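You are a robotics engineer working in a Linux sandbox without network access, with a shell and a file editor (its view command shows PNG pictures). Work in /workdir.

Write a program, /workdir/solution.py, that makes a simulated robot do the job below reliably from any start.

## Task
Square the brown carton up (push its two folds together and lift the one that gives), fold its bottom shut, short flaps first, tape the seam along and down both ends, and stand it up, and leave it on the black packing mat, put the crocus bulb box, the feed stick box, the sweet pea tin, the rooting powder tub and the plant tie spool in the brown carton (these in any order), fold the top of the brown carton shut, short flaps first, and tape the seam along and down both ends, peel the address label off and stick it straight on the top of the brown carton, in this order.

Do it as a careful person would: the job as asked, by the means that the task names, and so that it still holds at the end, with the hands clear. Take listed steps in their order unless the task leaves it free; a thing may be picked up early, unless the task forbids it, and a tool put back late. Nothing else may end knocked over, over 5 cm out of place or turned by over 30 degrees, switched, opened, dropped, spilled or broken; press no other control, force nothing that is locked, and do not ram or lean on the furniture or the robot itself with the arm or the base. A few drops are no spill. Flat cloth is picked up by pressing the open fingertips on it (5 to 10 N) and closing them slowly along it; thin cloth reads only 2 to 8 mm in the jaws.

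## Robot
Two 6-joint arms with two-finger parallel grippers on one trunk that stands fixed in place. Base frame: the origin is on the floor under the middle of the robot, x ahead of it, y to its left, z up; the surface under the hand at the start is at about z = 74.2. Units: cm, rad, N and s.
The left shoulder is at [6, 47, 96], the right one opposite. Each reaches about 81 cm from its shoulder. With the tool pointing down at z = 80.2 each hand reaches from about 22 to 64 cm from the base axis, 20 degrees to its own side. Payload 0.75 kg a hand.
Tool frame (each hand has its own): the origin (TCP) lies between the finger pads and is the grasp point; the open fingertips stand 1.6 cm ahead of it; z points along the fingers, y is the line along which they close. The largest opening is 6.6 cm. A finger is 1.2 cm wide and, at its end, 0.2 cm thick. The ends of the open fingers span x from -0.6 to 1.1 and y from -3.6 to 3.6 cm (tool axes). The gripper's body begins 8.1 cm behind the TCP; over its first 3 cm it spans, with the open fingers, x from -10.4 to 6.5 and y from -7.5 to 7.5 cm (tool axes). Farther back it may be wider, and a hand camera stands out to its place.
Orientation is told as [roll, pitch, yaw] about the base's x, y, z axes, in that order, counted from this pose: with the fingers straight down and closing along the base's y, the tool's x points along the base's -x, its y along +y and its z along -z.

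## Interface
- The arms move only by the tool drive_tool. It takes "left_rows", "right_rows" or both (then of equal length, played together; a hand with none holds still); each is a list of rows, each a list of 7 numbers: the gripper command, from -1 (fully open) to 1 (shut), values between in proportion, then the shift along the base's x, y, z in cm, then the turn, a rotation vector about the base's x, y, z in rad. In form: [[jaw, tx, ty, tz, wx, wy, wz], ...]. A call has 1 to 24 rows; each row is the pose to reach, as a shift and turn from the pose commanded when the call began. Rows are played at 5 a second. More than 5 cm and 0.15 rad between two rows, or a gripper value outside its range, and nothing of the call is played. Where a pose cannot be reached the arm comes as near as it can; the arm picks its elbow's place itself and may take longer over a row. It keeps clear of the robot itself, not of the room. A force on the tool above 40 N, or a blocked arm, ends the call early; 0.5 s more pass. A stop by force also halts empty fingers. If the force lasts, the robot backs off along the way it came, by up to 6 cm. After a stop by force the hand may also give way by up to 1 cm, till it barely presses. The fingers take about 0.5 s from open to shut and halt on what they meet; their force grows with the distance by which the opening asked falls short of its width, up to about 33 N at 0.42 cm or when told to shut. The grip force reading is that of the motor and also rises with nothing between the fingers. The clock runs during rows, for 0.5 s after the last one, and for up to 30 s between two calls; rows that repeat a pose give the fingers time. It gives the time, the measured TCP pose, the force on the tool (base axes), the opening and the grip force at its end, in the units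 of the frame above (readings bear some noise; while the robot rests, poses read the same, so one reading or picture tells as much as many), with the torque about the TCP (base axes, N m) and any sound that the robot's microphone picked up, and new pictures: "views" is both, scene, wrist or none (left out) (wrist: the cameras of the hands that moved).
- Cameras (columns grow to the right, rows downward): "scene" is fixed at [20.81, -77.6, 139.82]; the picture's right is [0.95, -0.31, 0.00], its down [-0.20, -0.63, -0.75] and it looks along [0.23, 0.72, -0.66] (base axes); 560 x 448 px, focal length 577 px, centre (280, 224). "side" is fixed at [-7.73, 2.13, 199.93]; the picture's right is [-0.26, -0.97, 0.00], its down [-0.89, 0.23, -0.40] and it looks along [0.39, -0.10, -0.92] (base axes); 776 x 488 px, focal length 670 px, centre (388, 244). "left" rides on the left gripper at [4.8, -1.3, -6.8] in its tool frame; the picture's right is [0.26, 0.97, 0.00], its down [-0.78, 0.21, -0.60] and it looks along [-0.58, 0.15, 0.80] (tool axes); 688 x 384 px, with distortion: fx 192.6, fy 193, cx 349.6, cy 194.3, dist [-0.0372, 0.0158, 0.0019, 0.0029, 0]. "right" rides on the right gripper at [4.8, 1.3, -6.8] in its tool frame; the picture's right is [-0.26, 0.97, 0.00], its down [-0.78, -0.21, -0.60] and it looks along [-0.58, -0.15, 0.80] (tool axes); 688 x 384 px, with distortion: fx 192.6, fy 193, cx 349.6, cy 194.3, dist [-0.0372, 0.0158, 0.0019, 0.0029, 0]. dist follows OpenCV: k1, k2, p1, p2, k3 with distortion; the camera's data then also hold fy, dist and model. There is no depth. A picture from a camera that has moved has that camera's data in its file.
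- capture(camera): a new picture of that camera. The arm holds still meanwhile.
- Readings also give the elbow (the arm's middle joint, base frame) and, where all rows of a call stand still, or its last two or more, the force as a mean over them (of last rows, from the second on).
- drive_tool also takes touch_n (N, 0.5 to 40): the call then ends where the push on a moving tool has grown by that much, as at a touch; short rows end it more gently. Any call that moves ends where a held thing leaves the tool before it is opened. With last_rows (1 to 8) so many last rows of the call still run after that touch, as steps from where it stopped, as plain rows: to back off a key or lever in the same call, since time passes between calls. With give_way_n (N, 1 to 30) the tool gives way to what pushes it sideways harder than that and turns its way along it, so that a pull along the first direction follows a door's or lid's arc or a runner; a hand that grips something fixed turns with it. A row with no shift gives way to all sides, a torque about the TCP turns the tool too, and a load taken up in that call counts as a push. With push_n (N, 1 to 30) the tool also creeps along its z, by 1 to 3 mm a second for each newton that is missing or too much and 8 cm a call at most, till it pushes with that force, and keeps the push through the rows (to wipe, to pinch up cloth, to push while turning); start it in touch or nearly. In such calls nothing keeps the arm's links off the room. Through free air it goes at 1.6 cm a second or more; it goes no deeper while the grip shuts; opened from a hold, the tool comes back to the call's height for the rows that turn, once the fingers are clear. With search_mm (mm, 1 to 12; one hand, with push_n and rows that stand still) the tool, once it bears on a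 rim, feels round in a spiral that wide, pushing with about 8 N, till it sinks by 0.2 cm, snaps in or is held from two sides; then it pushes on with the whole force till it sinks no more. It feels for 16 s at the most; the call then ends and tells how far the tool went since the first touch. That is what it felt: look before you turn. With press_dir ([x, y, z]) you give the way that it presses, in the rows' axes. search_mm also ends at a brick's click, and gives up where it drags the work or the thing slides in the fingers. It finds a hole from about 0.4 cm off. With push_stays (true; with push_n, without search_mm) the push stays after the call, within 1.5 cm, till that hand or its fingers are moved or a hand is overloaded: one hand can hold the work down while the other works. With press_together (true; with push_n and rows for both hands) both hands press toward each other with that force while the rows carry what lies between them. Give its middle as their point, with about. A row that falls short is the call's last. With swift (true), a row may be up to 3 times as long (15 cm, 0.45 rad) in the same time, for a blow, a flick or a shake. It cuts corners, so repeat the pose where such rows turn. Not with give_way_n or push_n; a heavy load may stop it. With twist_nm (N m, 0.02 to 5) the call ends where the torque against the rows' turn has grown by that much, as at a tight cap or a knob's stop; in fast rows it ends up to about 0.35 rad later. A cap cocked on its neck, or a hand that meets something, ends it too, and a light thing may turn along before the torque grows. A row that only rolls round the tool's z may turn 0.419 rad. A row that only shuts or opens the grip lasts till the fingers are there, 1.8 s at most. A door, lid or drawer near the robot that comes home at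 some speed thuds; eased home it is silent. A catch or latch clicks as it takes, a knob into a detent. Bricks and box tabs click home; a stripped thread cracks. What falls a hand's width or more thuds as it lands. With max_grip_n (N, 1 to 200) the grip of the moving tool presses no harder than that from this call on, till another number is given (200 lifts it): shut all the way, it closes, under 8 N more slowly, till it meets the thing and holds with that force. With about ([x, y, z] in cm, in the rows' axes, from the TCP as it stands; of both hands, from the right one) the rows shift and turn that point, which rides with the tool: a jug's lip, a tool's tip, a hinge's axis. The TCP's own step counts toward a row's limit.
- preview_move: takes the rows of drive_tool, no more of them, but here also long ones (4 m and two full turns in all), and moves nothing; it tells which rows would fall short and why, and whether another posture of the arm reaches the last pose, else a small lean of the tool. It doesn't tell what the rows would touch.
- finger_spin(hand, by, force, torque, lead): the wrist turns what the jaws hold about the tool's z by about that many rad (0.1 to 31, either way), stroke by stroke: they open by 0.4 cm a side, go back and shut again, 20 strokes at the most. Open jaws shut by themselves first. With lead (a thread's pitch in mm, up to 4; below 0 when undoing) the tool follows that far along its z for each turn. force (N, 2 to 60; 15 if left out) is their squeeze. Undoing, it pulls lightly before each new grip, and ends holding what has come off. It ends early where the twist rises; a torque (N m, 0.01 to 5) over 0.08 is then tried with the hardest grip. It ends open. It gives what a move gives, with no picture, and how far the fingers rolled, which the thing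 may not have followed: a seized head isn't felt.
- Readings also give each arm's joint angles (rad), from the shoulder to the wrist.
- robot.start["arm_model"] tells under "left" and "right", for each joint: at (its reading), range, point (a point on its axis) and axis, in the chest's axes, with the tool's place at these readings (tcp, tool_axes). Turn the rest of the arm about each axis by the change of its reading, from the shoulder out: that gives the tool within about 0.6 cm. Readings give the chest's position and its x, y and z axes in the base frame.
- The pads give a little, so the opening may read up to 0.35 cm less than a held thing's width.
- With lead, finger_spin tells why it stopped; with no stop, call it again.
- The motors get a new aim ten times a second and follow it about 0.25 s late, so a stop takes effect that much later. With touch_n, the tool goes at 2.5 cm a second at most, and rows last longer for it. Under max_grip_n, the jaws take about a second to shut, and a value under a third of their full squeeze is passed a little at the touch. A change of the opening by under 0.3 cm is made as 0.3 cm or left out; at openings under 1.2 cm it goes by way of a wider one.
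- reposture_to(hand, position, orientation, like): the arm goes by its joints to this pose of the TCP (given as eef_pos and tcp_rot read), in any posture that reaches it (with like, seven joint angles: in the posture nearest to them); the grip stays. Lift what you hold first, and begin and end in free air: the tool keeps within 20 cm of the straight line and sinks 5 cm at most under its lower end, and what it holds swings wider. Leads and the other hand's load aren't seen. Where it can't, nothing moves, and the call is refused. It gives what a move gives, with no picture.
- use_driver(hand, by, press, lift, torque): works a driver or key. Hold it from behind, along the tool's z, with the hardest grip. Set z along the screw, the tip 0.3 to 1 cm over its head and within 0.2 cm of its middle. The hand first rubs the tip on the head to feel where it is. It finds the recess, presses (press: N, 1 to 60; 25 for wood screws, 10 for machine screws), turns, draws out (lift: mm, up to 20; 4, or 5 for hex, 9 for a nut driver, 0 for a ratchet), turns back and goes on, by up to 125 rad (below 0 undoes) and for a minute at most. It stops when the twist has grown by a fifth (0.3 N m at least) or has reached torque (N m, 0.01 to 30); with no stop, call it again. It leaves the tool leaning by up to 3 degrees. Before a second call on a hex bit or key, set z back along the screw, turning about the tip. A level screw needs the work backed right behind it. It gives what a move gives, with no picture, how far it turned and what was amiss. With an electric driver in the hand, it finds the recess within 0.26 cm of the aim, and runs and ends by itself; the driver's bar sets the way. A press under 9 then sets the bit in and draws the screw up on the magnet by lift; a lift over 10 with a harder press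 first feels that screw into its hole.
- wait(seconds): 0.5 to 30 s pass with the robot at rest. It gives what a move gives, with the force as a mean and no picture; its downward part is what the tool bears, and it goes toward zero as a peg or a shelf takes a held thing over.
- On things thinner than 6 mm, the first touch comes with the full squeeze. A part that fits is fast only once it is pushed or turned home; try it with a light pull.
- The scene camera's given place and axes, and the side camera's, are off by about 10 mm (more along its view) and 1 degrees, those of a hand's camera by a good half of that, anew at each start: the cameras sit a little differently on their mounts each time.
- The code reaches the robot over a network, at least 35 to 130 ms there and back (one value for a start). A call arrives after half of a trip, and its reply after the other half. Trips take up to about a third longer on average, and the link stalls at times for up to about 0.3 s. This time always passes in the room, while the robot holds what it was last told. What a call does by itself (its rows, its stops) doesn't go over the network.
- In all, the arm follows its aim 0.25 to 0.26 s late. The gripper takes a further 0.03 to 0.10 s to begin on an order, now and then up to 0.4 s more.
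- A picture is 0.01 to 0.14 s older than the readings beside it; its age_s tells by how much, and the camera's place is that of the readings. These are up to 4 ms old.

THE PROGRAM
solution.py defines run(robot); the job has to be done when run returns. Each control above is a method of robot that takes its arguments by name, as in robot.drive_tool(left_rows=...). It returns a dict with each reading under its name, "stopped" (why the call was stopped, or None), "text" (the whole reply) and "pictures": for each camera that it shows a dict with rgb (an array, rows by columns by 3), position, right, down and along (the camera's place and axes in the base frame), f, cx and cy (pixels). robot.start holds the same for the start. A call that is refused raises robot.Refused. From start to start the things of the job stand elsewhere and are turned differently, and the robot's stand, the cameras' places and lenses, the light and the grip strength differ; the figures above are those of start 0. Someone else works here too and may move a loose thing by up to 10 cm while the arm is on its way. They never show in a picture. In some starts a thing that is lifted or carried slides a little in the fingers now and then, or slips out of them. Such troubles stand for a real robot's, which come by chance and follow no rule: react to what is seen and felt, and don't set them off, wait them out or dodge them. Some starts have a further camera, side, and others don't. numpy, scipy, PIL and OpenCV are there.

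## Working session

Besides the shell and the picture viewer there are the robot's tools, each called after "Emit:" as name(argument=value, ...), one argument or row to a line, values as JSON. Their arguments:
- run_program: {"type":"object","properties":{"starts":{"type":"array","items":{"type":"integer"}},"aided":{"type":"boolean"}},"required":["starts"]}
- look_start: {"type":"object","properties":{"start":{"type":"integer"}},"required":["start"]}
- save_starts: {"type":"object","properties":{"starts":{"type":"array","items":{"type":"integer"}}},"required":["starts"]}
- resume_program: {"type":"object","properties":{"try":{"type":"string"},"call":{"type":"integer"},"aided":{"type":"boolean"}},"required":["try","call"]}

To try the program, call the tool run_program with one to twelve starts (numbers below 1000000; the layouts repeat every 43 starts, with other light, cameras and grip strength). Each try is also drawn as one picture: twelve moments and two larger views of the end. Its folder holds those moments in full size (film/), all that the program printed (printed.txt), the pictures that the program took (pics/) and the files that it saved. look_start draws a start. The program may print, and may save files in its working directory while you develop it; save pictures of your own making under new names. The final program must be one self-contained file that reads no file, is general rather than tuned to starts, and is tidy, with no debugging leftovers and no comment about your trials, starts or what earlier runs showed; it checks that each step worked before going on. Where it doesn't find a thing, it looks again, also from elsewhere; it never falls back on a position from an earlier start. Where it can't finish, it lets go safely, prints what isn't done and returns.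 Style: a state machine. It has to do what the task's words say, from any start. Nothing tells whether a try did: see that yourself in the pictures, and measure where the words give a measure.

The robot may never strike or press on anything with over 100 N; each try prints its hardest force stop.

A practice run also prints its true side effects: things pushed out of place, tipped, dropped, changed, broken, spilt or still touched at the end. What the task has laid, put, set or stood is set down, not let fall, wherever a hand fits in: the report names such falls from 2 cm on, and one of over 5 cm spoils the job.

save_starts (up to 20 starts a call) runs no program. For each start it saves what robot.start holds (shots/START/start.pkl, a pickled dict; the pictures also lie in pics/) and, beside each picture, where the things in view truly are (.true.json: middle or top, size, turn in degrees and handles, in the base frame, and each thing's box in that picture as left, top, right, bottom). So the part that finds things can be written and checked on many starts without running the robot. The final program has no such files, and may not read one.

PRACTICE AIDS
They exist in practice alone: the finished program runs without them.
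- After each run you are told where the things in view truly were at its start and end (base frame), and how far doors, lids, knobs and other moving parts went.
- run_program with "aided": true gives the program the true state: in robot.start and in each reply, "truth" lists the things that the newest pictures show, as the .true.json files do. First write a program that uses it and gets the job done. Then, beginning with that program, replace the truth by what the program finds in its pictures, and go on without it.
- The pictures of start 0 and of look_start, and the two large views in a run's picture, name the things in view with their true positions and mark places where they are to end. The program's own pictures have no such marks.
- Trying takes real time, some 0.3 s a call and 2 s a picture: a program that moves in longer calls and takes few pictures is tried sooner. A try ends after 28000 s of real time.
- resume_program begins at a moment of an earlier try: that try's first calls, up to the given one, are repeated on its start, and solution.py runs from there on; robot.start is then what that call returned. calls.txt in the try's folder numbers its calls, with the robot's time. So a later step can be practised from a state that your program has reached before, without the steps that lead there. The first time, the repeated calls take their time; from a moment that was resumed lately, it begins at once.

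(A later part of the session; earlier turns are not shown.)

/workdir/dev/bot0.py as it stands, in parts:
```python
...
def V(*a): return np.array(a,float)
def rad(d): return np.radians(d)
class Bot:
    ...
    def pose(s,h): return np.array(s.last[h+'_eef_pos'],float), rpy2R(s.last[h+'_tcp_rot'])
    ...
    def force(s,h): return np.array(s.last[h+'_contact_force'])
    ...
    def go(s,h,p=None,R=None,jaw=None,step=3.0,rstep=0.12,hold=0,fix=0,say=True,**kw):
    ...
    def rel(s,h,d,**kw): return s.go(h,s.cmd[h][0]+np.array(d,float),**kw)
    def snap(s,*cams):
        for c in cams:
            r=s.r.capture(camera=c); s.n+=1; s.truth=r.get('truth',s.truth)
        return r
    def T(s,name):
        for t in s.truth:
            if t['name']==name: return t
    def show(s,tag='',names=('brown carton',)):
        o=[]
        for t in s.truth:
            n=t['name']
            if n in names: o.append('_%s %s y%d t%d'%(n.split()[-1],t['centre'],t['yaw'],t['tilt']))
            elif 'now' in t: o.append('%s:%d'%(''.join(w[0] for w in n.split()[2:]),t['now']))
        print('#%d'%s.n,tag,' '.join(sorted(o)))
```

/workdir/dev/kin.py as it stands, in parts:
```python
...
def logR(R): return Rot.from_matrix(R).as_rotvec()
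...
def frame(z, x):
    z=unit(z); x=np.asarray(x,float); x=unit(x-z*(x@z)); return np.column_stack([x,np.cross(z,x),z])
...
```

View /workdir/tmp/a.png

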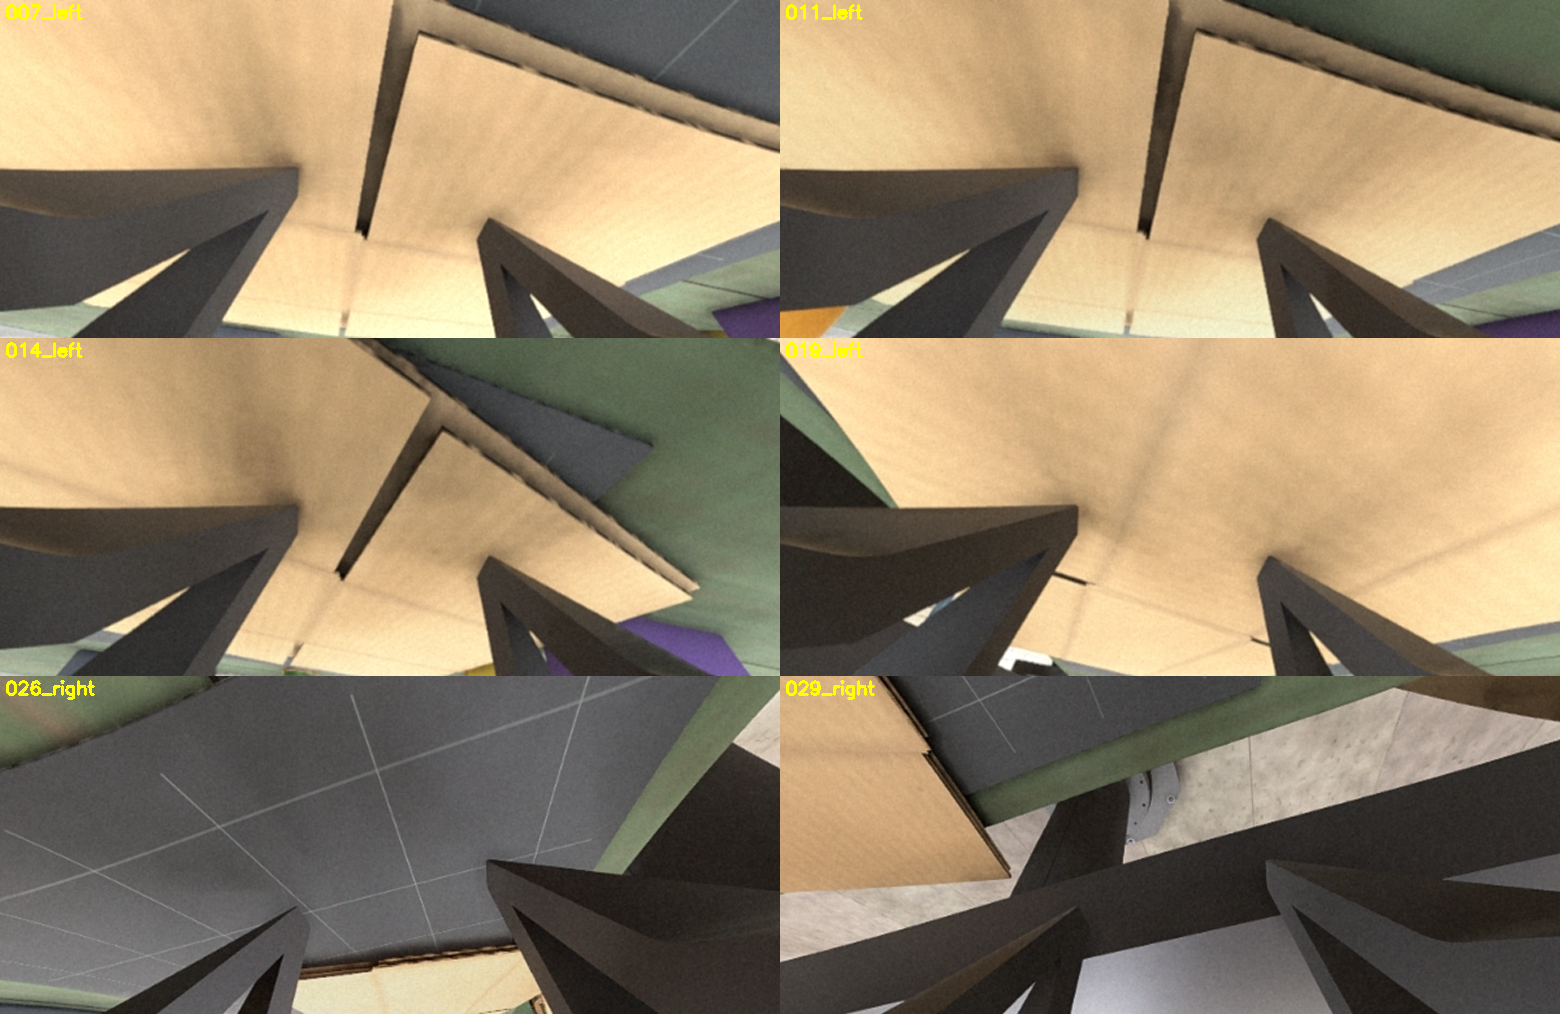

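```bash
cd /workdir; cat > dev/e5.py <<'E'
def run(robot):
    b=Bot(robot)
    b.go('left',V(30,45,105),say=0)
    b.go('right',V(30,-25,100),say=0)
    def prev(h,pts):
        p0,Ra=b.cmd[h]
        r=robot.preview_move(**{h+'_rows':[[1,*map(float,p-p0),*map(float,logR(R@Ra.T))] for p,R in pts]})
        return r['text']
    for y in (-25,-5):
      for x in (25,22,18):
        print(x,y,prev('right',[(V(x,y,z),frame(-Z,-X)) for z in np.arange(82,73.9,-1)])[:150])
    R=frame([np.sin(rad(40)),0,-np.cos(rad(40))],-X)
    for x in (34,30,26):
        print('lean',x,prev('right',[(V(x,-10,z),R) for z in np.arange(82,73.9,-1)])[:150])
    # flap lift
    RL=frame([0,-np.sin(rad(10)),-np.cos(rad(10))],-X)
    b.go('left',V(38.5,10,82),RL,jaw=1,say=0); b.go('left',V(38.5,8,78),RL,fix=1,say=0)
    b.rel('left',[0,0,-4],touch_n=5,step=0.5); b.rel('left',[0,0,-1.5])
    R=frame([np.sin(rad(25)),0,-np.cos(rad(25))],-X)
    b.go('right',V(24,-14,82),R,jaw=0,say=0)
    b.go('right',V(24,-14,76.3),R,fix=2)
    b.rel('right',[3,0,0],touch_n=4,step=0.5)
    b.snap('side')
    b.rel('right',[0.5,0,0])
    for d in ([0.2,0,1],[0.4,0,1],[0.8,0,1],[1,0,1]):
        b.rel('right',d,step=0.4,say=0); b.show()
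    b.snap('right','scene')
E
./mk dev/e5.py
```

```text
(no output)
```

Emit:
run_program(
  starts=[21],
  aided=true,
)

```text
start 21: the program ran to its end; ended at 27 s after 29 calls; force stops 0; side effects: sw carton left is still touched; picture: runs/013_start21/film.png
truly, at the start (base frame, cm): brown carton middle [38.5, 0.5, 74.4], turned -90.0 degrees; black packing mat top [38.5, -7.0, 74.2], turned 90.0 degrees; crocus bulb box middle [33.4, 27.2, 76.0], turned -89.0 degrees; brown carton inside top [34.0, 0.5, 82.0], turned -90.0 degrees; feed stick box middle [42.5, 24.8, 75.2], turned -70.0 degrees; sweet pea tin middle [54.4, 19.2, 75.1], turned -37.0 degrees; rooting powder tub middle [56.6, 27.4, 76.0], turned -85.0 degrees; plant tie spool middle [56.5, 3.4, 76.0], turned 29.0 degrees; address label middle [61.5, -17.0, 81.5], turned -90.0 degrees; hanging planter middle [57.0, 41.0, 121.1], turned 90.0 degrees; brown carton front bottom flap middle [29.6, 0.5, 74.4], turned to 0.0 degrees (shut 90.0, open 0.0); brown carton back bottom flap middle [29.6, -14.5, 75.3], turned to 0.0 degrees (shut 90.0, open 0.0); brown carton left wall middle [38.5, 4.0, 75.0], turned to 2.0 degrees (shut 90.0, open 0.0); brown carton left bottom flap middle [30.0, 4.0, 75.0], turned to 0.0 degrees (shut 90.0, open 0.0); brown carton back wall middle [38.5, -14.5, 75.3], turned to 178.0 degrees (shut 90.0, open 0.0); brown carton left top flap middle [47.0, 4.0, 75.0], turned to 0.0 degrees (shut 90.0, open 0.0)
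truly, at the end (base frame, cm): brown carton middle [38.8, 0.1, 74.4], turned -90.0 degrees; black packing mat top [38.5, -7.0, 74.2], turned 90.0 degrees; crocus bulb box middle [33.4, 27.2, 76.0], turned -89.0 degrees; brown carton inside top [34.3, 0.1, 82.0], turned -90.0 degrees; feed stick box middle [42.5, 24.8, 75.2], turned -70.0 degrees; sweet pea tin middle [54.4, 19.2, 75.1], turned -37.0 degrees; rooting powder tub middle [56.6, 27.4, 76.0], turned -85.0 degrees; plant tie spool middle [56.5, 3.4, 76.0], turned 29.0 degrees; address label middle [61.5, -17.0, 81.5], turned -90.0 degrees; brown carton left wall middle [38.8, 3.6, 75.0], turned to 2.0 degrees (shut 90.0, open 0.0); brown carton back bottom flap middle [29.9, -14.9, 75.3], turned to 0.0 degrees (shut 90.0, open 0.0); brown carton left top flap middle [47.3, 3.6, 75.0], turned to 0.0 degrees (shut 90.0, open 0.0); brown carton left bottom flap middle [30.3, 3.6, 75.0], turned to 0.0 degrees (shut 90.0, open 0.0); brown carton right bottom flap middle [30.2, -18.4, 74.6], turned to -0.0 degrees (shut 90.0, open 0.0); brown carton front top flap middle [47.7, 0.1, 74.4], turned to 0.0 degrees (shut 90.0, open 0.0); brown carton front bottom flap middle [29.9, 0.1, 74.4], turned to 0.0 degrees (shut 90.0, open 0.0)
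truly, parts that move: brown carton front bottom flap turns from 90 (shut) to 0 (open) degrees: 0 at the start, 0 to 0 on the way, 0 at the end; brown carton back bottom flap turns from 90 (shut) to 0 (open) degrees: 0 at the start, 0 to 0 on the way, 0 at the end; brown carton left wall turns from 90 (shut) to 0 (open) degrees: 2 at the start, 2 to 2 on the way, 2 at the end; brown carton left bottom flap turns from 90 (shut) to 0 (open) degrees: 0 at the start, 0 to 0 on the way, 0 at the end; brown carton back wall turns from 90 (shut) to 0 (open) degrees: 178 at the start, 178 to 178 on the way, 178 at the end; brown carton left top flap turns from 90 (shut) to 0 (open) degrees: 0 at the start, 0 to 0 on the way, 0 at the end; brown carton back top flap turns from 90 (shut) to 0 (open) degrees: 0 at the start, 0 to 0 on the way, 0 at the end; brown carton front top flap turns from 90 (shut) to 0 (open) degrees: 0 at the start, 0 to 0 on the way, 0 at the end
25 -25 every row is in reach
22 -25 right hand would fall short: row 8, 9 (row 8: the arm would meet the robot's body; short by 0.8 cm and 0.0 rad; no clear posture reaches the last pose
18 -25 right hand would fall short: row 1, 2, 3, 4, 5, 6, 7, 8, 9 (row 1: the arm would meet the robot's body; short by 1.5 cm and 0.0 rad; no clear posture 
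25 -5 every row is in reach
22 -5 right hand would fall short: row 8, 9 (row 8: the arm would meet the robot's body; short by 0.7 cm and 0.0 rad; no clear posture reaches the last pose
18 -5 right hand would fall short: row 1, 2, 3, 4, 5, 6, 7, 8, 9 (row 1: the arm would meet the robot's body; short by 2.0 cm and 0.0 rad; no clear posture 
lean 34 every row is in reach
lean 30 right hand would fall short: row 9 (row 9: the arm would meet the robot's body; short by 0.5 cm and 0.0 rad; another posture of the arm reaches the la
lean 26 right hand would fall short: row 3, 4, 5, 6, 7, 8, 9 (row 3: the arm would meet the robot's body; short by 1.0 cm and 0.0 rad; no clear posture reache
#6 left at [38.58  7.78 76.81] err [-0.13  0.53  2.69] [ 0. -0.  0.] F [ 0.  -0.1  1.1] w 0.0
#7 left at [38.72  7.58 76.75] err [ 0.14 -0.2   1.44] [-1. -0.  0.] F [-6.2  8.3 15.7] w 0.0
  ++ {'right hand out of reach, approached as far as the arm can': "row 2 (row 2: the arm would meet the robot's body; short by 2.5 cm and 0.0 rad)"}
  ++ {'right hand out of reach, approached as far as the arm can': "row 1 (row 1: the arm would meet the robot's body; short by 3.2 cm and 0.017 rad)"}
  ++ {'right hand out of reach, approached as far as the arm can': "row 1 (row 1: the arm would meet the robot's body; short by 3.3 cm and 0.017 rad)"}
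#11 right at [ 24.07 -13.98  79.55] err [0.07 0.02 3.25] [ 1. -0.  0.] F [1.6 1.2 2.1] w 3.31
#12 right at [ 24.45 -14.29  79.31] err [-2.38 -0.21  9.55] [ 2. -0.  1.] F [ 0.1 -0.5  0.3] w 3.31
#14 right at [ 24.61 -14.26  79.3 ] err [-0.34  0.03 -0.01] [0. 0. 0.] F [-0.4 -1.9  1.6] w 3.31
#15  _carton [38.8, 0.1, 74.4] y-90 t0 bbf:0 bw:178 fbf:0 ftf:0 lbf:0 ltf:0 lw:2
#16  _carton [38.8, 0.1, 74.4] y-90 t0 bbf:0 bw:178 fbf:0 ftf:0 lbf:0 ltf:0 lw:2
#17  _carton [38.8, 0.1, 74.4] y-90 t0 bbf:0 bw:178 fbf:0 ftf:0 lbf:0 ltf:0 lw:2
#18  _carton [38.8, 0.1, 74.4] y-90 t0 bbf:0 bw:178 fbf:0 ftf:0 lbf:0 ltf:0 lw:2
```

```bash
cd /workdir; cat > dev/e5.py <<'E'
def run(robot):
    b=Bot(robot)
    b.go('left',V(30,45,105),say=0)
    b.go('right',V(30,-25,100),say=0)
    def prev(h,pts):
        p0,Ra=b.cmd[h]
        r=robot.preview_move(**{h+'_rows':[[1,*map(float,p-p0),*map(float,logR(R@Ra.T))] for p,R in pts]})
        t=r['text']; return int(t.split('row ')[1].split(',')[0].split(' ')[0])-1 if 'short' in t else None
    zs=np.arange(96,73.9,-1)
    for y in (-25,0):
        o=[]
        for x in (23,21,20,19,17,12):
            k=prev('right',[(V(x,y,z),frame([-.2,0,-1],Y)) for z in zs]); o.append((x,None if k is None else int(zs[k])))
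        print(y,o)
    RL=frame([0,-np.sin(rad(10)),-np.cos(rad(10))],Y)
    b.go('left',V(31,5,82),RL,jaw=-0.5,say=0); b.go('left',V(31,3,78),RL,fix=1,say=0)
    b.rel('left',[0,0,-4],touch_n=5,step=0.5); b.rel('left',[0,0,-1.5])
    R=frame([0,np.sin(rad(5)),-np.cos(rad(5))],Y)
    b.go('right',V(28,-27.5,82),R,jaw=1,say=0)
    b.go('right',V(28,-27.5,77.5),R,fix=2,say=0)
    b.rel('right',[0,0,-3],touch_n=4,step=0.5); b.rel('right',[0,0,0.2],say=0)
    b.rel('right',[0,3,0],touch_n=4,step=0.5)
    b.snap('side')
    b.rel('right',[0,0.5,0])
    for d in ([0.0,0,1],[0.1,0,1],[0.4,0,1],[0.8,0,1]):
        b.rel('right',d,step=0.4,say=0); b.show()
    b.snap('right','scene')
E
./mk dev/e5.py
```

```text
(no output)
```

Emit:
run_program(
  starts=[21],
  aided=true,
)

```text
start 21: the program ran to its end; ended at 31 s after 33 calls; force stops 0; side effects: sw carton left is still touched; sw carton left bottom is still touched; picture: runs/014_start21/film.png
truly, at the start (base frame, cm): brown carton middle [38.5, 0.5, 74.4], turned -90.0 degrees; black packing mat top [38.5, -7.0, 74.2], turned 90.0 degrees; crocus bulb box middle [33.4, 27.2, 76.0], turned -89.0 degrees; brown carton inside top [34.0, 0.5, 82.0], turned -90.0 degrees; feed stick box middle [42.5, 24.8, 75.2], turned -70.0 degrees; sweet pea tin middle [54.4, 19.2, 75.1], turned -37.0 degrees; rooting powder tub middle [56.6, 27.4, 76.0], turned -85.0 degrees; plant tie spool middle [56.5, 3.4, 76.0], turned 29.0 degrees; address label middle [61.5, -17.0, 81.5], turned -90.0 degrees; hanging planter middle [57.0, 41.0, 121.1], turned 90.0 degrees; brown carton front bottom flap middle [29.6, 0.5, 74.4], turned to 0.0 degrees (shut 90.0, open 0.0); brown carton back bottom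 flap middle [29.6, -14.5, 75.3], turned to 0.0 degrees (shut 90.0, open 0.0); brown carton left wall middle [38.5, 4.0, 75.0], turned to 2.0 degrees (shut 90.0, open 0.0); brown carton left bottom flap middle [30.0, 4.0, 75.0], turned to 0.0 degrees (shut 90.0, open 0.0); brown carton back wall middle [38.5, -14.5, 75.3], turned to 178.0 degrees (shut 90.0, open 0.0); brown carton left top flap middle [47.0, 4.0, 75.0], turned to 0.0 degrees (shut 90.0, open 0.0)
truly, at the end (base frame, cm): brown carton middle [38.6, 0.3, 74.4], turned -90.0 degrees; black packing mat top [38.5, -7.0, 74.2], turned 90.0 degrees; crocus bulb box middle [33.4, 27.2, 76.0], turned -89.0 degrees; brown carton inside top [34.2, 0.3, 82.0], turned -90.0 degrees; feed stick box middle [42.5, 24.8, 75.2], turned -70.0 degrees; sweet pea tin middle [54.4, 19.2, 75.1], turned -37.0 degrees; rooting powder tub middle [56.6, 27.4, 76.0], turned -85.0 degrees; plant tie spool middle [56.5, 3.4, 76.0], turned 29.0 degrees; address label middle [61.5, -17.0, 81.5], turned -90.0 degrees; brown carton left bottom flap middle [30.1, 3.8, 75.0], turned to 0.3 degrees (shut 90.0, open 0.0); brown carton front bottom flap middle [29.8, 0.3, 74.4], turned to 0.0 degrees (shut 90.0, open 0.0); brown carton left wall middle [38.6, 3.8, 75.0], turned to 2.0 degrees (shut 90.0, open 0.0); brown carton back bottom flap middle [29.8, -14.7, 75.3], turned to 0.0 degrees (shut 90.0, open 0.0); brown carton right wall middle [38.7, -18.3, 74.6], turned to 2.0 degrees (shut 90.0, open 0.0); brown carton left top flap middle [47.1, 3.8, 75.0], turned to 0.0 degrees (shut 90.0, open 0.0); brown carton back wall middle [38.7, -14.7, 75.3], turned to 178.0 degrees (shut 90.0, open 0.0)
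truly, parts that move: brown carton front bottom flap turns from 90 (shut) to 0 (open) degrees: 0 at the start, 0 to 0.1 on the way, 0 at the end; brown carton back bottom flap turns from 90 (shut) to 0 (open) degrees: 0 at the start, 0 to 0 on the way, 0 at the end; brown carton left wall turns from 90 (shut) to 0 (open) degrees: 2 at the start, 2 to 2 on the way, 2 at the end; brown carton left bottom flap turns from 90 (shut) to 0 (open) degrees: 0 at the start, 0 to 0.3 on the way, 0.3 at the end; brown carton back wall turns from 90 (shut) to 0 (open) degrees: 178 at the start, 178 to 178 on the way, 178 at the end; brown carton left top flap turns from 90 (shut) to 0 (open) degrees: 0 at the start, 0 to 0 on the way, 0 at the end; brown carton back top flap turns from 90 (shut) to 0 (open) degrees: 0 at the start, 0 to 0 on the way, 0 at the end; brown carton front top flap turns from 90 (shut) to 0 (open) degrees: 0 at the start, 0 to 0 on the way, -0 at the end
-25 [(23, None), (21, 83), (20, 83), (19, 83), (17, 83), (12, 84)]
0 [(23, None), (21, 83), (20, 83), (19, 83), (17, 83), (12, 84)]
#6 left at [30.94  2.62 77.17] err [-0.1   0.49  3.07] [ 0.  2. -0.] F [-1.   1.6  1.8] w 5.02
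#7 left at [31.08  2.44 77.08] err [ 0.14 -0.18  1.41] [-1. -0.  0.] F [-5.6  9.9 15.7] w 4.94
#11 right at [ 27.89 -27.55  75.78] err [-0.19  0.21  2.2 ] [-1. -1. -0.] F [1.5 1.  3.2] w 0.0
#13 right at [ 27.95 -27.04  75.97] err [ 0.06 -2.49 -0.01] [-0. -0. -0.] F [ 1.5  3.  -1.1] w 0.0
#15 right at [ 27.81 -27.1   75.93] err [-0.14 -0.56 -0.04] [-0.  0.  0.] F [-1.8 -2.1  0.6] w 0.0
#16  _carton [38.6, 0.3, 74.4] y-90 t0 bbf:0 bw:178 fbf:0 ftf:0 lbf:0 ltf:0 lw:2
#17  _carton [38.6, 0.3, 74.4] y-90 t0 bbf:0 bw:178 fbf:0 ftf:0 lbf:0 ltf:0 lw:2
#18  _carton [38.6, 0.3, 74.4] y-90 t0 bbf:0 bw:178 fbf:0 ftf:0 lbf:0 ltf:0 lw:2
#19  _carton [38.6, 0.3, 74.4] y-90 t0 bbf:0 bw:178 fbf:0 ftf:0 lbf:0 ltf:0 lw:2
```

```bash
cd /workdir; sed -n 20,34p runs/014_start21/calls.txt | tr '\n' ';'; cat > dev/e5.py <<'E'
def run(robot):
    b=Bot(robot)
    b.snap('side')
    for i in range(8):
        b.rel('right',[0,0.5,0],step=0.25)
        if b.force('right')[1]<-7: break
    for d in ([0.0,0,1],[0.1,0,1],[0.4,0,1],[0.8,0,1]):
        b.rel('right',d,step=0.4,say=0); b.show()
    b.snap('right','scene')
E
./mk dev/e5.py
```

```text
20 17.9 s drive_tool;21 18.9 s drive_tool;22 20.1 s drive_tool;23 21.8 s drive_tool;24 22.7 s drive_tool;25 24.1 s drive_tool;26 24.2 s capture;27 25.0 s drive_tool;28 26.3 s drive_tool;29 27.5 s drive_tool;30 28.8 s drive_tool;31 30.2 s drive_tool;32 30.4 s capture;33 30.5 s capture;
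```

Emit:
resume_program(
  try="014_start21",
  call=26,
  aided=true,
)

```text
start 21: the program ran to its end; ended at 33 s after 10 calls; force stops 0; side effects: sw carton left bottom is still touched; picture: runs/015_start21/film.png
truly, at the start (base frame, cm): brown carton middle [38.5, 0.5, 74.4], turned -90.0 degrees; black packing mat top [38.5, -7.0, 74.2], turned 90.0 degrees; crocus bulb box middle [33.4, 27.2, 76.0], turned -89.0 degrees; brown carton inside top [34.0, 0.5, 82.0], turned -90.0 degrees; feed stick box middle [42.5, 24.8, 75.2], turned -70.0 degrees; sweet pea tin middle [54.4, 19.2, 75.1], turned -37.0 degrees; rooting powder tub middle [56.6, 27.4, 76.0], turned -85.0 degrees; plant tie spool middle [56.5, 3.4, 76.0], turned 29.0 degrees; address label middle [61.5, -17.0, 81.5], turned -90.0 degrees; hanging planter middle [57.0, 41.0, 121.1], turned 90.0 degrees; brown carton front bottom flap middle [29.6, 0.5, 74.4], turned to 0.0 degrees (shut 90.0, open 0.0); brown carton back bottom flap middle [29.6, -14.5, 75.3], turned to 0.0 degrees (shut 90.0, open 0.0); brown carton left wall middle [38.5, 4.0, 75.0], turned to 2.0 degrees (shut 90.0, open 0.0); brown carton left bottom flap middle [30.0, 4.0, 75.0], turned to 0.0 degrees (shut 90.0, open 0.0); brown carton back wall middle [38.5, -14.5, 75.3], turned to 178.0 degrees (shut 90.0, open 0.0); brown carton left top flap middle [47.0, 4.0, 75.0], turned to 0.0 degrees (shut 90.0, open 0.0)
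truly, at the end (base frame, cm): brown carton middle [38.8, 0.4, 74.4], turned -91.0 degrees; black packing mat top [38.5, -7.0, 74.2], turned 90.0 degrees; crocus bulb box middle [33.4, 27.2, 76.0], turned -89.0 degrees; brown carton inside top [34.4, 0.5, 82.0], turned -91.0 degrees; feed stick box middle [42.5, 24.8, 75.2], turned -70.0 degrees; sweet pea tin middle [54.4, 19.2, 75.1], turned -37.0 degrees; rooting powder tub middle [56.6, 27.4, 76.0], turned -85.0 degrees; plant tie spool middle [56.5, 3.4, 76.0], turned 29.0 degrees; address label middle [61.5, -17.0, 81.5], turned -90.0 degrees; brown carton left bottom flap middle [30.4, 4.0, 75.0], turned to 0.3 degrees (shut 90.0, open 0.0); brown carton front bottom flap middle [29.9, 0.5, 74.4], turned to 0.0 degrees (shut 90.0, open 0.0); brown carton left wall middle [38.9, 3.9, 75.0], turned to 2.0 degrees (shut 90.0, open 0.0); brown carton back bottom flap middle [29.7, -14.5, 75.3], turned to 0.4 degrees (shut 90.0, open 0.0); brown carton back wall middle [38.6, -14.6, 75.3], turned to 178.0 degrees (shut 90.0, open 0.0); brown carton left top flap middle [47.4, 3.7, 75.0], turned to 0.0 degrees (shut 90.0, open 0.0); brown carton front top flap middle [47.7, 0.2, 74.4], turned to -0.0 degrees (shut 90.0, open 0.0)
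truly, parts that move: brown carton front bottom flap turns from 90 (shut) to 0 (open) degrees: 0 at the start, 0 to 0.1 on the way, 0 at the end; brown carton back bottom flap turns from 90 (shut) to 0 (open) degrees: 0 at the start, 0 to 0.5 on the way, 0.4 at the end; brown carton left wall turns from 90 (shut) to 0 (open) degrees: 2 at the start, 2 to 2 on the way, 2 at the end; brown carton left bottom flap turns from 90 (shut) to 0 (open) degrees: 0 at the start, 0 to 0.3 on the way, 0.3 at the end; brown carton back wall turns from 90 (shut) to 0 (open) degrees: 178 at the start, 178 to 178 on the way, 178 at the end; brown carton left top flap turns from 90 (shut) to 0 (open) degrees: 0 at the start, 0 to 0 on the way, 0 at the end; brown carton back top flap turns from 90 (shut) to 0 (open) degrees: 0 at the start, 0 to 0 on the way, 0 at the end; brown carton front top flap turns from 90 (shut) to 0 (open) degrees: 0 at the start, 0 to 0 on the way, -0 at the end
#2 right at [ 27.79 -27.01  75.95] err [-0.13 -0.46  0.01] [0. 0. 0.] F [-2.  -0.3  0.5] w 0.0
#3 right at [ 27.84 -26.76  76.05] err [-0.08 -0.71  0.11] [0. 0. 0.] F [-2.9 -4.4  1.9] w 0.0
#4 right at [ 27.78 -26.71  75.97] err [-0.14 -1.16  0.03] [-0.  1. -0.] F [-4.2 -8.5  4.9] w 0.0
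#5  _carton [38.8, 0.4, 74.4] y-91 t0 bbf:0 bw:178 fbf:0 ftf:0 lbf:0 ltf:0 lw:2
#6  _carton [38.8, 0.4, 74.4] y-91 t0 bbf:0 bw:178 fbf:0 ftf:0 lbf:0 ltf:0 lw:2
#7  _carton [38.8, 0.4, 74.4] y-91 t0 bbf:0 bw:178 fbf:0 ftf:0 lbf:0 ltf:0 lw:2
#8  _carton [38.8, 0.4, 74.4] y-91 t0 bbf:0 bw:178 fbf:0 ftf:0 lbf:0 ltf:0 lw:2
```

```bash
cd /workdir; cat > dev/e5.py <<'E'
def run(robot):
    b=Bot(robot)
    RL=frame([0,-np.sin(rad(20)),-np.cos(rad(20))],Y)
    b.go('left',V(38.5,4,82),RL,jaw=-1,say=0); b.go('left',V(38.5,2,78),RL,fix=1,say=0)
    b.rel('left',[0,0,-4],touch_n=5,step=0.5); b.rel('left',[0,0,-1.5])
    R=frame([np.sin(rad(14)),0,-np.cos(rad(14))],Y)
    off=R[:,2]*1.6+R[:,1]*3.3*(-np.sign(R[0,1]))
    tip=V(24.5,-15,74.2)
    b.go('right',tip-off+8*Z,R,jaw=-1,say=0)
    b.go('right',tip-off+2*Z,R,fix=2,say=0)
    b.rel('right',[0,0,-3],touch_n=5,step=0.5); b.rel('right',[0,0,0.3],say=0)
    b.snap('side')
    for i in range(8):
        b.rel('right',[0.5,0,0],step=0.25,say=0); print(b.pose('right')[0]+off,b.force('right'),b.T('brown carton')['centre'])
        if (b.cmd['right'][0]-b.pose('right')[0])[0]>1.2: break
    for d in ([0.0,0,1],[0.1,0,1],[0.4,0,1],[0.8,0,1]):
        b.rel('right',d,step=0.4,say=0); b.show()
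    b.snap('right','scene')
E
./mk dev/e5.py
```

```text
(no output)
```

Emit:
run_program(
  starts=[21],
  aided=true,
)

```text
start 21: the program ran to its end; ended at 32 s after 26 calls; force stops 0; side effects: sw carton left is still touched; picture: runs/016_start21/film.png
truly, at the start (base frame, cm): brown carton middle [38.5, 0.5, 74.4], turned -90.0 degrees; black packing mat top [38.5, -7.0, 74.2], turned 90.0 degrees; crocus bulb box middle [33.4, 27.2, 76.0], turned -89.0 degrees; brown carton inside top [34.0, 0.5, 82.0], turned -90.0 degrees; feed stick box middle [42.5, 24.8, 75.2], turned -70.0 degrees; sweet pea tin middle [54.4, 19.2, 75.1], turned -37.0 degrees; rooting powder tub middle [56.6, 27.4, 76.0], turned -85.0 degrees; plant tie spool middle [56.5, 3.4, 76.0], turned 29.0 degrees; address label middle [61.5, -17.0, 81.5], turned -90.0 degrees; hanging planter middle [57.0, 41.0, 121.1], turned 90.0 degrees; brown carton front bottom flap middle [29.6, 0.5, 74.4], turned to 0.0 degrees (shut 90.0, open 0.0); brown carton back bottom flap middle [29.6, -14.5, 75.3], turned to 0.0 degrees (shut 90.0, open 0.0); brown carton left wall middle [38.5, 4.0, 75.0], turned to 2.0 degrees (shut 90.0, open 0.0); brown carton left bottom flap middle [30.0, 4.0, 75.0], turned to 0.0 degrees (shut 90.0, open 0.0); brown carton back wall middle [38.5, -14.5, 75.3], turned to 178.0 degrees (shut 90.0, open 0.0); brown carton left top flap middle [47.0, 4.0, 75.0], turned to 0.0 degrees (shut 90.0, open 0.0)
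truly, at the end (base frame, cm): brown carton middle [39.7, 0.2, 74.4], turned -87.0 degrees; black packing mat top [38.5, -7.0, 74.2], turned 90.0 degrees; crocus bulb box middle [33.4, 27.2, 76.0], turned -89.0 degrees; brown carton inside top [35.2, 0.0, 82.0], turned -87.0 degrees; feed stick box middle [42.5, 24.8, 75.2], turned -70.0 degrees; sweet pea tin middle [54.4, 19.2, 75.1], turned -37.0 degrees; rooting powder tub middle [56.6, 27.4, 76.0], turned -85.0 degrees; plant tie spool middle [56.5, 3.4, 76.0], turned 29.0 degrees; address label middle [61.5, -17.0, 81.5], turned -90.0 degrees; brown carton left wall middle [39.5, 3.7, 75.0], turned to 2.0 degrees (shut 90.0, open 0.0); brown carton back bottom flap middle [31.6, -15.2, 75.3], turned to -0.3 degrees (shut 90.0, open 0.0); brown carton left bottom flap middle [31.0, 3.3, 75.0], turned to 0.0 degrees (shut 90.0, open 0.0); brown carton front bottom flap middle [30.8, -0.2, 74.4], turned to 0.0 degrees (shut 90.0, open 0.0); brown carton left top flap middle [48.0, 4.2, 75.0], turned to 0.0 degrees (shut 90.0, open 0.0); brown carton back wall middle [40.4, -14.8, 75.3], turned to 178.0 degrees (shut 90.0, open 0.0); brown carton front top flap middle [48.5, 0.7, 74.4], turned to 0.1 degrees (shut 90.0, open 0.0)
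truly, parts that move: brown carton front bottom flap turns from 90 (shut) to 0 (open) degrees: 0 at the start, 0 to 0 on the way, 0 at the end; brown carton back bottom flap turns from 90 (shut) to 0 (open) degrees: 0 at the start, -0.3 to 0.2 on the way, -0.3 at the end; brown carton left wall turns from 90 (shut) to 0 (open) degrees: 2 at the start, 2 to 2 on the way, 2 at the end; brown carton left bottom flap turns from 90 (shut) to 0 (open) degrees: 0 at the start, 0 to 0 on the way, 0 at the end; brown carton back wall turns from 90 (shut) to 0 (open) degrees: 178 at the start, 178 to 178 on the way, 178 at the end; brown carton left top flap turns from 90 (shut) to 0 (open) degrees: 0 at the start, 0 to 0 on the way, 0 at the end; brown carton front top flap turns from 90 (shut) to 0 (open) degrees: 0 at the start, 0 to 0.1 on the way, 0.1 at the end; brown carton back top flap turns from 90 (shut) to 0 (open) degrees: 0 at the start, 0 to 0 on the way, 0 at the end
#4 left at [38.64  1.75 77.32] err [-0.05  0.55  3.09] [-0.  2. -0.] F [-0.3 -0.8  0.9] w 6.59
#5 left at [38.82  1.54 77.3 ] err [ 0.18 -0.21  1.48] [-1. -0.  0.] F [-6.7  9.1 11.4] w 6.55
#10 right at [ 27.28 -15.02  76.49] err [-0.23  0.07  1.81] [-1. -1.  0.] F [-0.1 -0.6  3.5] w 6.59
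[ 24.61 -15.21  74.16] [-2.1 -0.8 -1.3] [38.8, 0.0, 74.4]
[ 25.12 -15.2   74.31] [-2.6 -3.7  0. ] [38.8, 0.0, 74.4]
[ 25.67 -15.12  74.5 ] [-3.4 -5.   2.2] [38.8, 0.0, 74.4]
[ 26.18 -15.07  74.52] [-4.1 -4.7  2.4] [38.8, 0.0, 74.4]
[ 26.51 -15.12  74.49] [-4.4 -5.3  1.4] [38.9, 0.0, 74.4]
[ 26.96 -15.13  74.41] [-4.7 -6.8  1.3] [39.1, 0.1, 74.4]
[ 27.46 -15.11  74.42] [-4.9 -5.2  1.2] [39.3, 0.1, 74.4]
[ 27.93 -15.18  74.38] [-4.6 -4.3  3. ] [39.6, 0.2, 74.4]
#21  _carton [39.6, 0.2, 74.4] y-87 t0 bbf:0 bw:178 fbf:0 ftf:0 lbf:0 ltf:0 lw:2
#22  _carton [39.7, 0.2, 74.4] y-87 t0 bbf:0 bw:178 fbf:0 ftf:0 lbf:0 ltf:0 lw:2
#23  _carton [39.7, 0.2, 74.4] y-87 t0 bbf:0 bw:178 fbf:0 ftf:0 lbf:0 ltf:0 lw:2
#24  _carton [39.7, 0.2, 74.4] y-87 t0 bbf:0 bw:178 fbf:0 ftf:0 lbf:0 ltf:0 lw:2
```

```bash
cd /workdir; ls; ls dev tools runs; cat dev/bot0.py; cat dev/kin.py; cat dev/cam.py
```

```text
__pycache__
dev
mk
pics
runs
shots
solution.py
start0
tmp
tools
dev:
base0.py
bot0.py
cam.py
e1.py
e2.py
e3.py
e4.py
e5.py
kin.py

runs:
003_start0
004_start0
005_start0
006_start0
007_start0
008_start0
009_start0
010_start0
011_start21
012_start21
013_start21
014_start21
015_start21
016_start21

tools:
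common.py
m.py
mont.py
plot.py
summ.py
summ2.py
np.set_printoptions(suppress=True,linewidth=200,precision=2)
HANDS=('left','right')
X,Y,Z=np.eye(3)
def V(*a): return np.array(a,float)
def rad(d): return np.radians(d)
class Bot:
    def __init__(s, robot):
        s.r=robot; s.last=robot.start; s.truth=robot.start.get('truth',[])
        s.cmd={h:s.pose(h) for h in HANDS}
        s.jaw={h:(1.0 if s.last[h+'_gripper_force']>3 else float(np.clip(1-2*s.last[h+'_gripper_width']/6.6,-1,1))) for h in HANDS}
        s.n=0
    def pose(s,h): return np.array(s.last[h+'_eef_pos'],float), rpy2R(s.last[h+'_tcp_rot'])
    def q(s,h): return q6(s.last[h+'_joint angles'])
    def force(s,h): return np.array(s.last[h+'_contact_force'])
    def play(s,paths,**kw):
        n=max(len(v) for v in paths.values())
        paths={h:v+[v[-1]]*(n-len(v)) for h,v in paths.items()}
        for h,v in paths.items():
            q=s.q(h)
            for k,(j,p,R) in enumerate(v):
                q2=ik(h,p,R,q)
                if margin(q2)<0 or np.abs(q2-q).max()>0.6: print('  !! IK',h,k,p,q2); break
                q=q2
        for a in range(0,n,24):
            rows={h+'_rows':[[float(j),*map(float,p-s.cmd[h][0]),*map(float,logR(R@s.cmd[h][1].T))] for j,p,R in v[a:a+24]] for h,v in paths.items()}
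            k=dict(kw)
            if a+24<n: k.pop('views',None)
            s.last=s.r.drive_tool(**rows,**k); s.n+=1
            s.truth=s.last.get('truth',s.truth)
            for h,v in paths.items():
                j,p,R=v[a:a+24][-1]; s.cmd[h]=(p,R); s.jaw[h]=j
            extra={k:v for k,v in s.last.items() if not k.startswith(('left_','right_','chest','right joints allow','left joints allow')) and not k.startswith('stop') and k not in('text','clock','truth','pictures','stopped')}
            if extra: print('  ++',extra)
            if s.last['stopped']:
                'as much as was asked' in s.last['stopped'] or print('  STOP',s.last['stopped'][:95])
                for h in paths: s.cmd[h]=s.pose(h)
                return False
        return True
    def line(s,h,wps,step=3.0,rstep=0.12,jaw=None):
        p0,Ra=s.cmd[h]; out=[]; j=s.jaw[h] if jaw is None else jaw
        for p,R in wps:
            p=p0 if p is None else np.array(p,float); R=Ra if R is None else R
            w=logR(R@Ra.T); n=max(1,int(np.ceil(max(np.linalg.norm(p-p0)/step,np.linalg.norm(w)/rstep))))
            out+=[(j,p0+(p-p0)*k/n,rotv(w*k/n)@Ra) for k in range(1,n+1)]
            p0,Ra=p,R
        return out
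    def go(s,h,p=None,R=None,jaw=None,step=3.0,rstep=0.12,hold=0,fix=0,say=True,**kw):
        path=s.line(h,[(p,R)],step,rstep,jaw); path+=path[-1:]*hold
        j,p,R=path[-1]
        ok=s.play({h:path},**kw)
        for i in range(fix):
            a,A=s.pose(h); c,C=s.cmd[h]
            if np.linalg.norm(a-p)<0.15: break
            s.play({h:[(j,c+(p-a),R@A.T@C)]*2})
        if say:
            a,A=s.pose(h); print('#%d'%s.n,h,'at',a,'err',a-p,np.round(np.degrees(logR(A@R.T))),'F',s.force(h),'w',s.last[h+'_gripper_width'])
        return ok
    def rel(s,h,d,**kw): return s.go(h,s.cmd[h][0]+np.array(d,float),**kw)
    def snap(s,*cams):
        for c in cams:
            r=s.r.capture(camera=c); s.n+=1; s.truth=r.get('truth',s.truth)
        return r
    def T(s,name):
        for t in s.truth:
            if t['name']==name: return t
    def show(s,tag='',names=('brown carton',)):
        o=[]
        for t in s.truth:
            n=t['name']
            if n in names: o.append('_%s %s y%d t%d'%(n.split()[-1],t['centre'],t['yaw'],t['tilt']))
            elif 'now' in t: o.append('%s:%d'%(''.join(w[0] for w in n.split()[2:]),t['now']))
        print('#%d'%s.n,tag,' '.join(sorted(o)))
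import numpy as np, cv2
from scipy.spatial.transform import Rotation as Rot
R0 = np.diag([-1.0, 1.0, -1.0])
def rpy2R(r): return Rot.from_euler('xyz', r).as_matrix() @ R0
def R2rpy(R): return Rot.from_matrix(R @ R0).as_euler('xyz')
def rotv(v): return cv2.Rodrigues(np.asarray(v,float))[0]
def logR(R): return Rot.from_matrix(R).as_rotvec()
def unit(v):
    v=np.asarray(v,float); return v/np.linalg.norm(v)
def frame(z, x):
    z=unit(z); x=np.asarray(x,float); x=unit(x-z*(x@z)); return np.column_stack([x,np.cross(z,x),z])
def Rx(a): c,s=np.cos(a),np.sin(a); return np.array([[1,0,0],[0,c,-s],[0,s,c]])
def Ry(a): c,s=np.cos(a),np.sin(a); return np.array([[c,0,s],[0,1,0],[-s,0,c]])
def Rz(a): c,s=np.cos(a),np.sin(a); return np.array([[c,-s,0],[s,c,0],[0,0,1]])
SG={'left':-1.0,'right':1.0}
SH={'left':np.array([6,47,96.]),'right':np.array([6,-47,96.])}
UP=np.array([5.955,0,30.]); FORE=30.0; HAND=19.98
LIM=np.array([[-3.054,3.054],[-1.815,1.2217],[0.035,3.1067],[-3.054,3.054],[-1.8326,2.199],[-3.054,3.054]])
def fk(h,q,full=False):
    s=SG[h]
    A=Rz(s*q[0]); B=A@Ry(q[1]); e=SH[h]+B@UP
    C=B@Ry(q[2]); w=e+C[:,2]*FORE
    D=C@Rz(s*q[3]); E=D@Ry(q[4]); F=E@Rz(s*q[5])
    p=w+F[:,2]*HAND
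    if full:
        ax=np.array([[0,0,s],A[:,1],A[:,1],s*C[:,2],D[:,1],s*F[:,2]]); pt=np.array([SH[h],SH[h],e,w,w,w])
        return p,F,ax,pt
    return p,F
def jac(h,q):
    p,F,ax,pt=fk(h,q,True)
    return np.vstack([np.cross(ax,p-pt).T,ax.T])
def ik(h,p,R,near=None):
    s=SG[h]; w=p-R[:,2]*HAND-SH[h]
    q0=np.arctan2(w[1],w[0]); r=np.hypot(w[0],w[1]); d=np.hypot(r,w[2]); L=np.linalg.norm(UP); off=np.arctan2(UP[0],UP[2])
    c=(d*d-L*L-FORE**2)/(2*L*FORE)
    if abs(c)>1: return None
    b=np.arccos(c); a=np.arctan2(r,w[2])-np.arctan2(FORE*np.sin(b),L+FORE*np.cos(b))
    q1=a-off; q2=b+off
    M=(Rz(q0)@Ry(q1+q2)).T@R
    q4=np.arccos(np.clip(M[2,2],-1,1)); q3=np.arctan2(M[1,2],M[0,2]); q5=np.arctan2(M[2,1],-M[2,0])
    wrap=lambda x:(x+np.pi)%(2*np.pi)-np.pi
    S=[np.array([s*q0,q1,q2,s*q3,q4,s*q5]),np.array([s*q0,q1,q2,s*wrap(q3+np.pi),-q4,s*wrap(q5+np.pi)])]
    if near is None: return S[0]
    for q in S:
        for i in (3,5): q[i]=near[i]+wrap(q[i]-near[i])
    return min(S,key=lambda q:np.abs(q-near).sum())
def margin(q): return -9 if q is None else min((q-LIM[:,0]).min(),(LIM[:,1]-q).min())
def q6(a): return np.array([a[0],a[1],a[3],a[4],a[5],a[6]],float)
class Cam:
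    def __init__(s,pic):
        s.rgb=pic.get('rgb'); s.p=np.array(pic['position'],float)
        U,_,V=np.linalg.svd(np.column_stack([pic['right'],pic['down'],pic['along']])); s.R=U@V
        s.f=np.array([pic['f'],pic.get('fy',pic['f'])],float); s.c=np.array([pic['cx'],pic['cy']],float)
        s.dist=np.array(pic.get('dist',np.zeros(5)),float)
    def project(s,P):
        Q=(np.asarray(P,float)-s.p)@s.R; z=np.maximum(Q[...,2],1e-3); x,y=Q[...,0]/z,Q[...,1]/z
        k1,k2,p1,p2,k3=s.dist; r=np.minimum(x*x+y*y,9); g=1+r*(k1+r*(k2+r*k3))
        return np.stack([x*g+2*p1*x*y+p2*(r+2*x*x),y*g+p1*(r+2*y*y)+2*p2*x*y],-1)*s.f+s.c-0.5
    def ray(s,uv):
        uv=np.asarray(uv,float); K=np.array([[s.f[0],0,s.c[0]-.5],[0,s.f[1],s.c[1]-.5],[0,0,1]])
        n=cv2.undistortPointsIter(uv.reshape(-1,1,2),K,s.dist,None,None,(3,40,1e-6)).reshape(-1,2)
        d=np.c_[n,np.ones(len(n))]@s.R.T
        return (d/np.linalg.norm(d,axis=1,keepdims=True)).reshape(uv.shape[:-1]+(3,))
    def on_plane(s,uv,z):
        d=s.ray(uv); return s.p+d*((z-s.p[2])/d[...,2:3])
```

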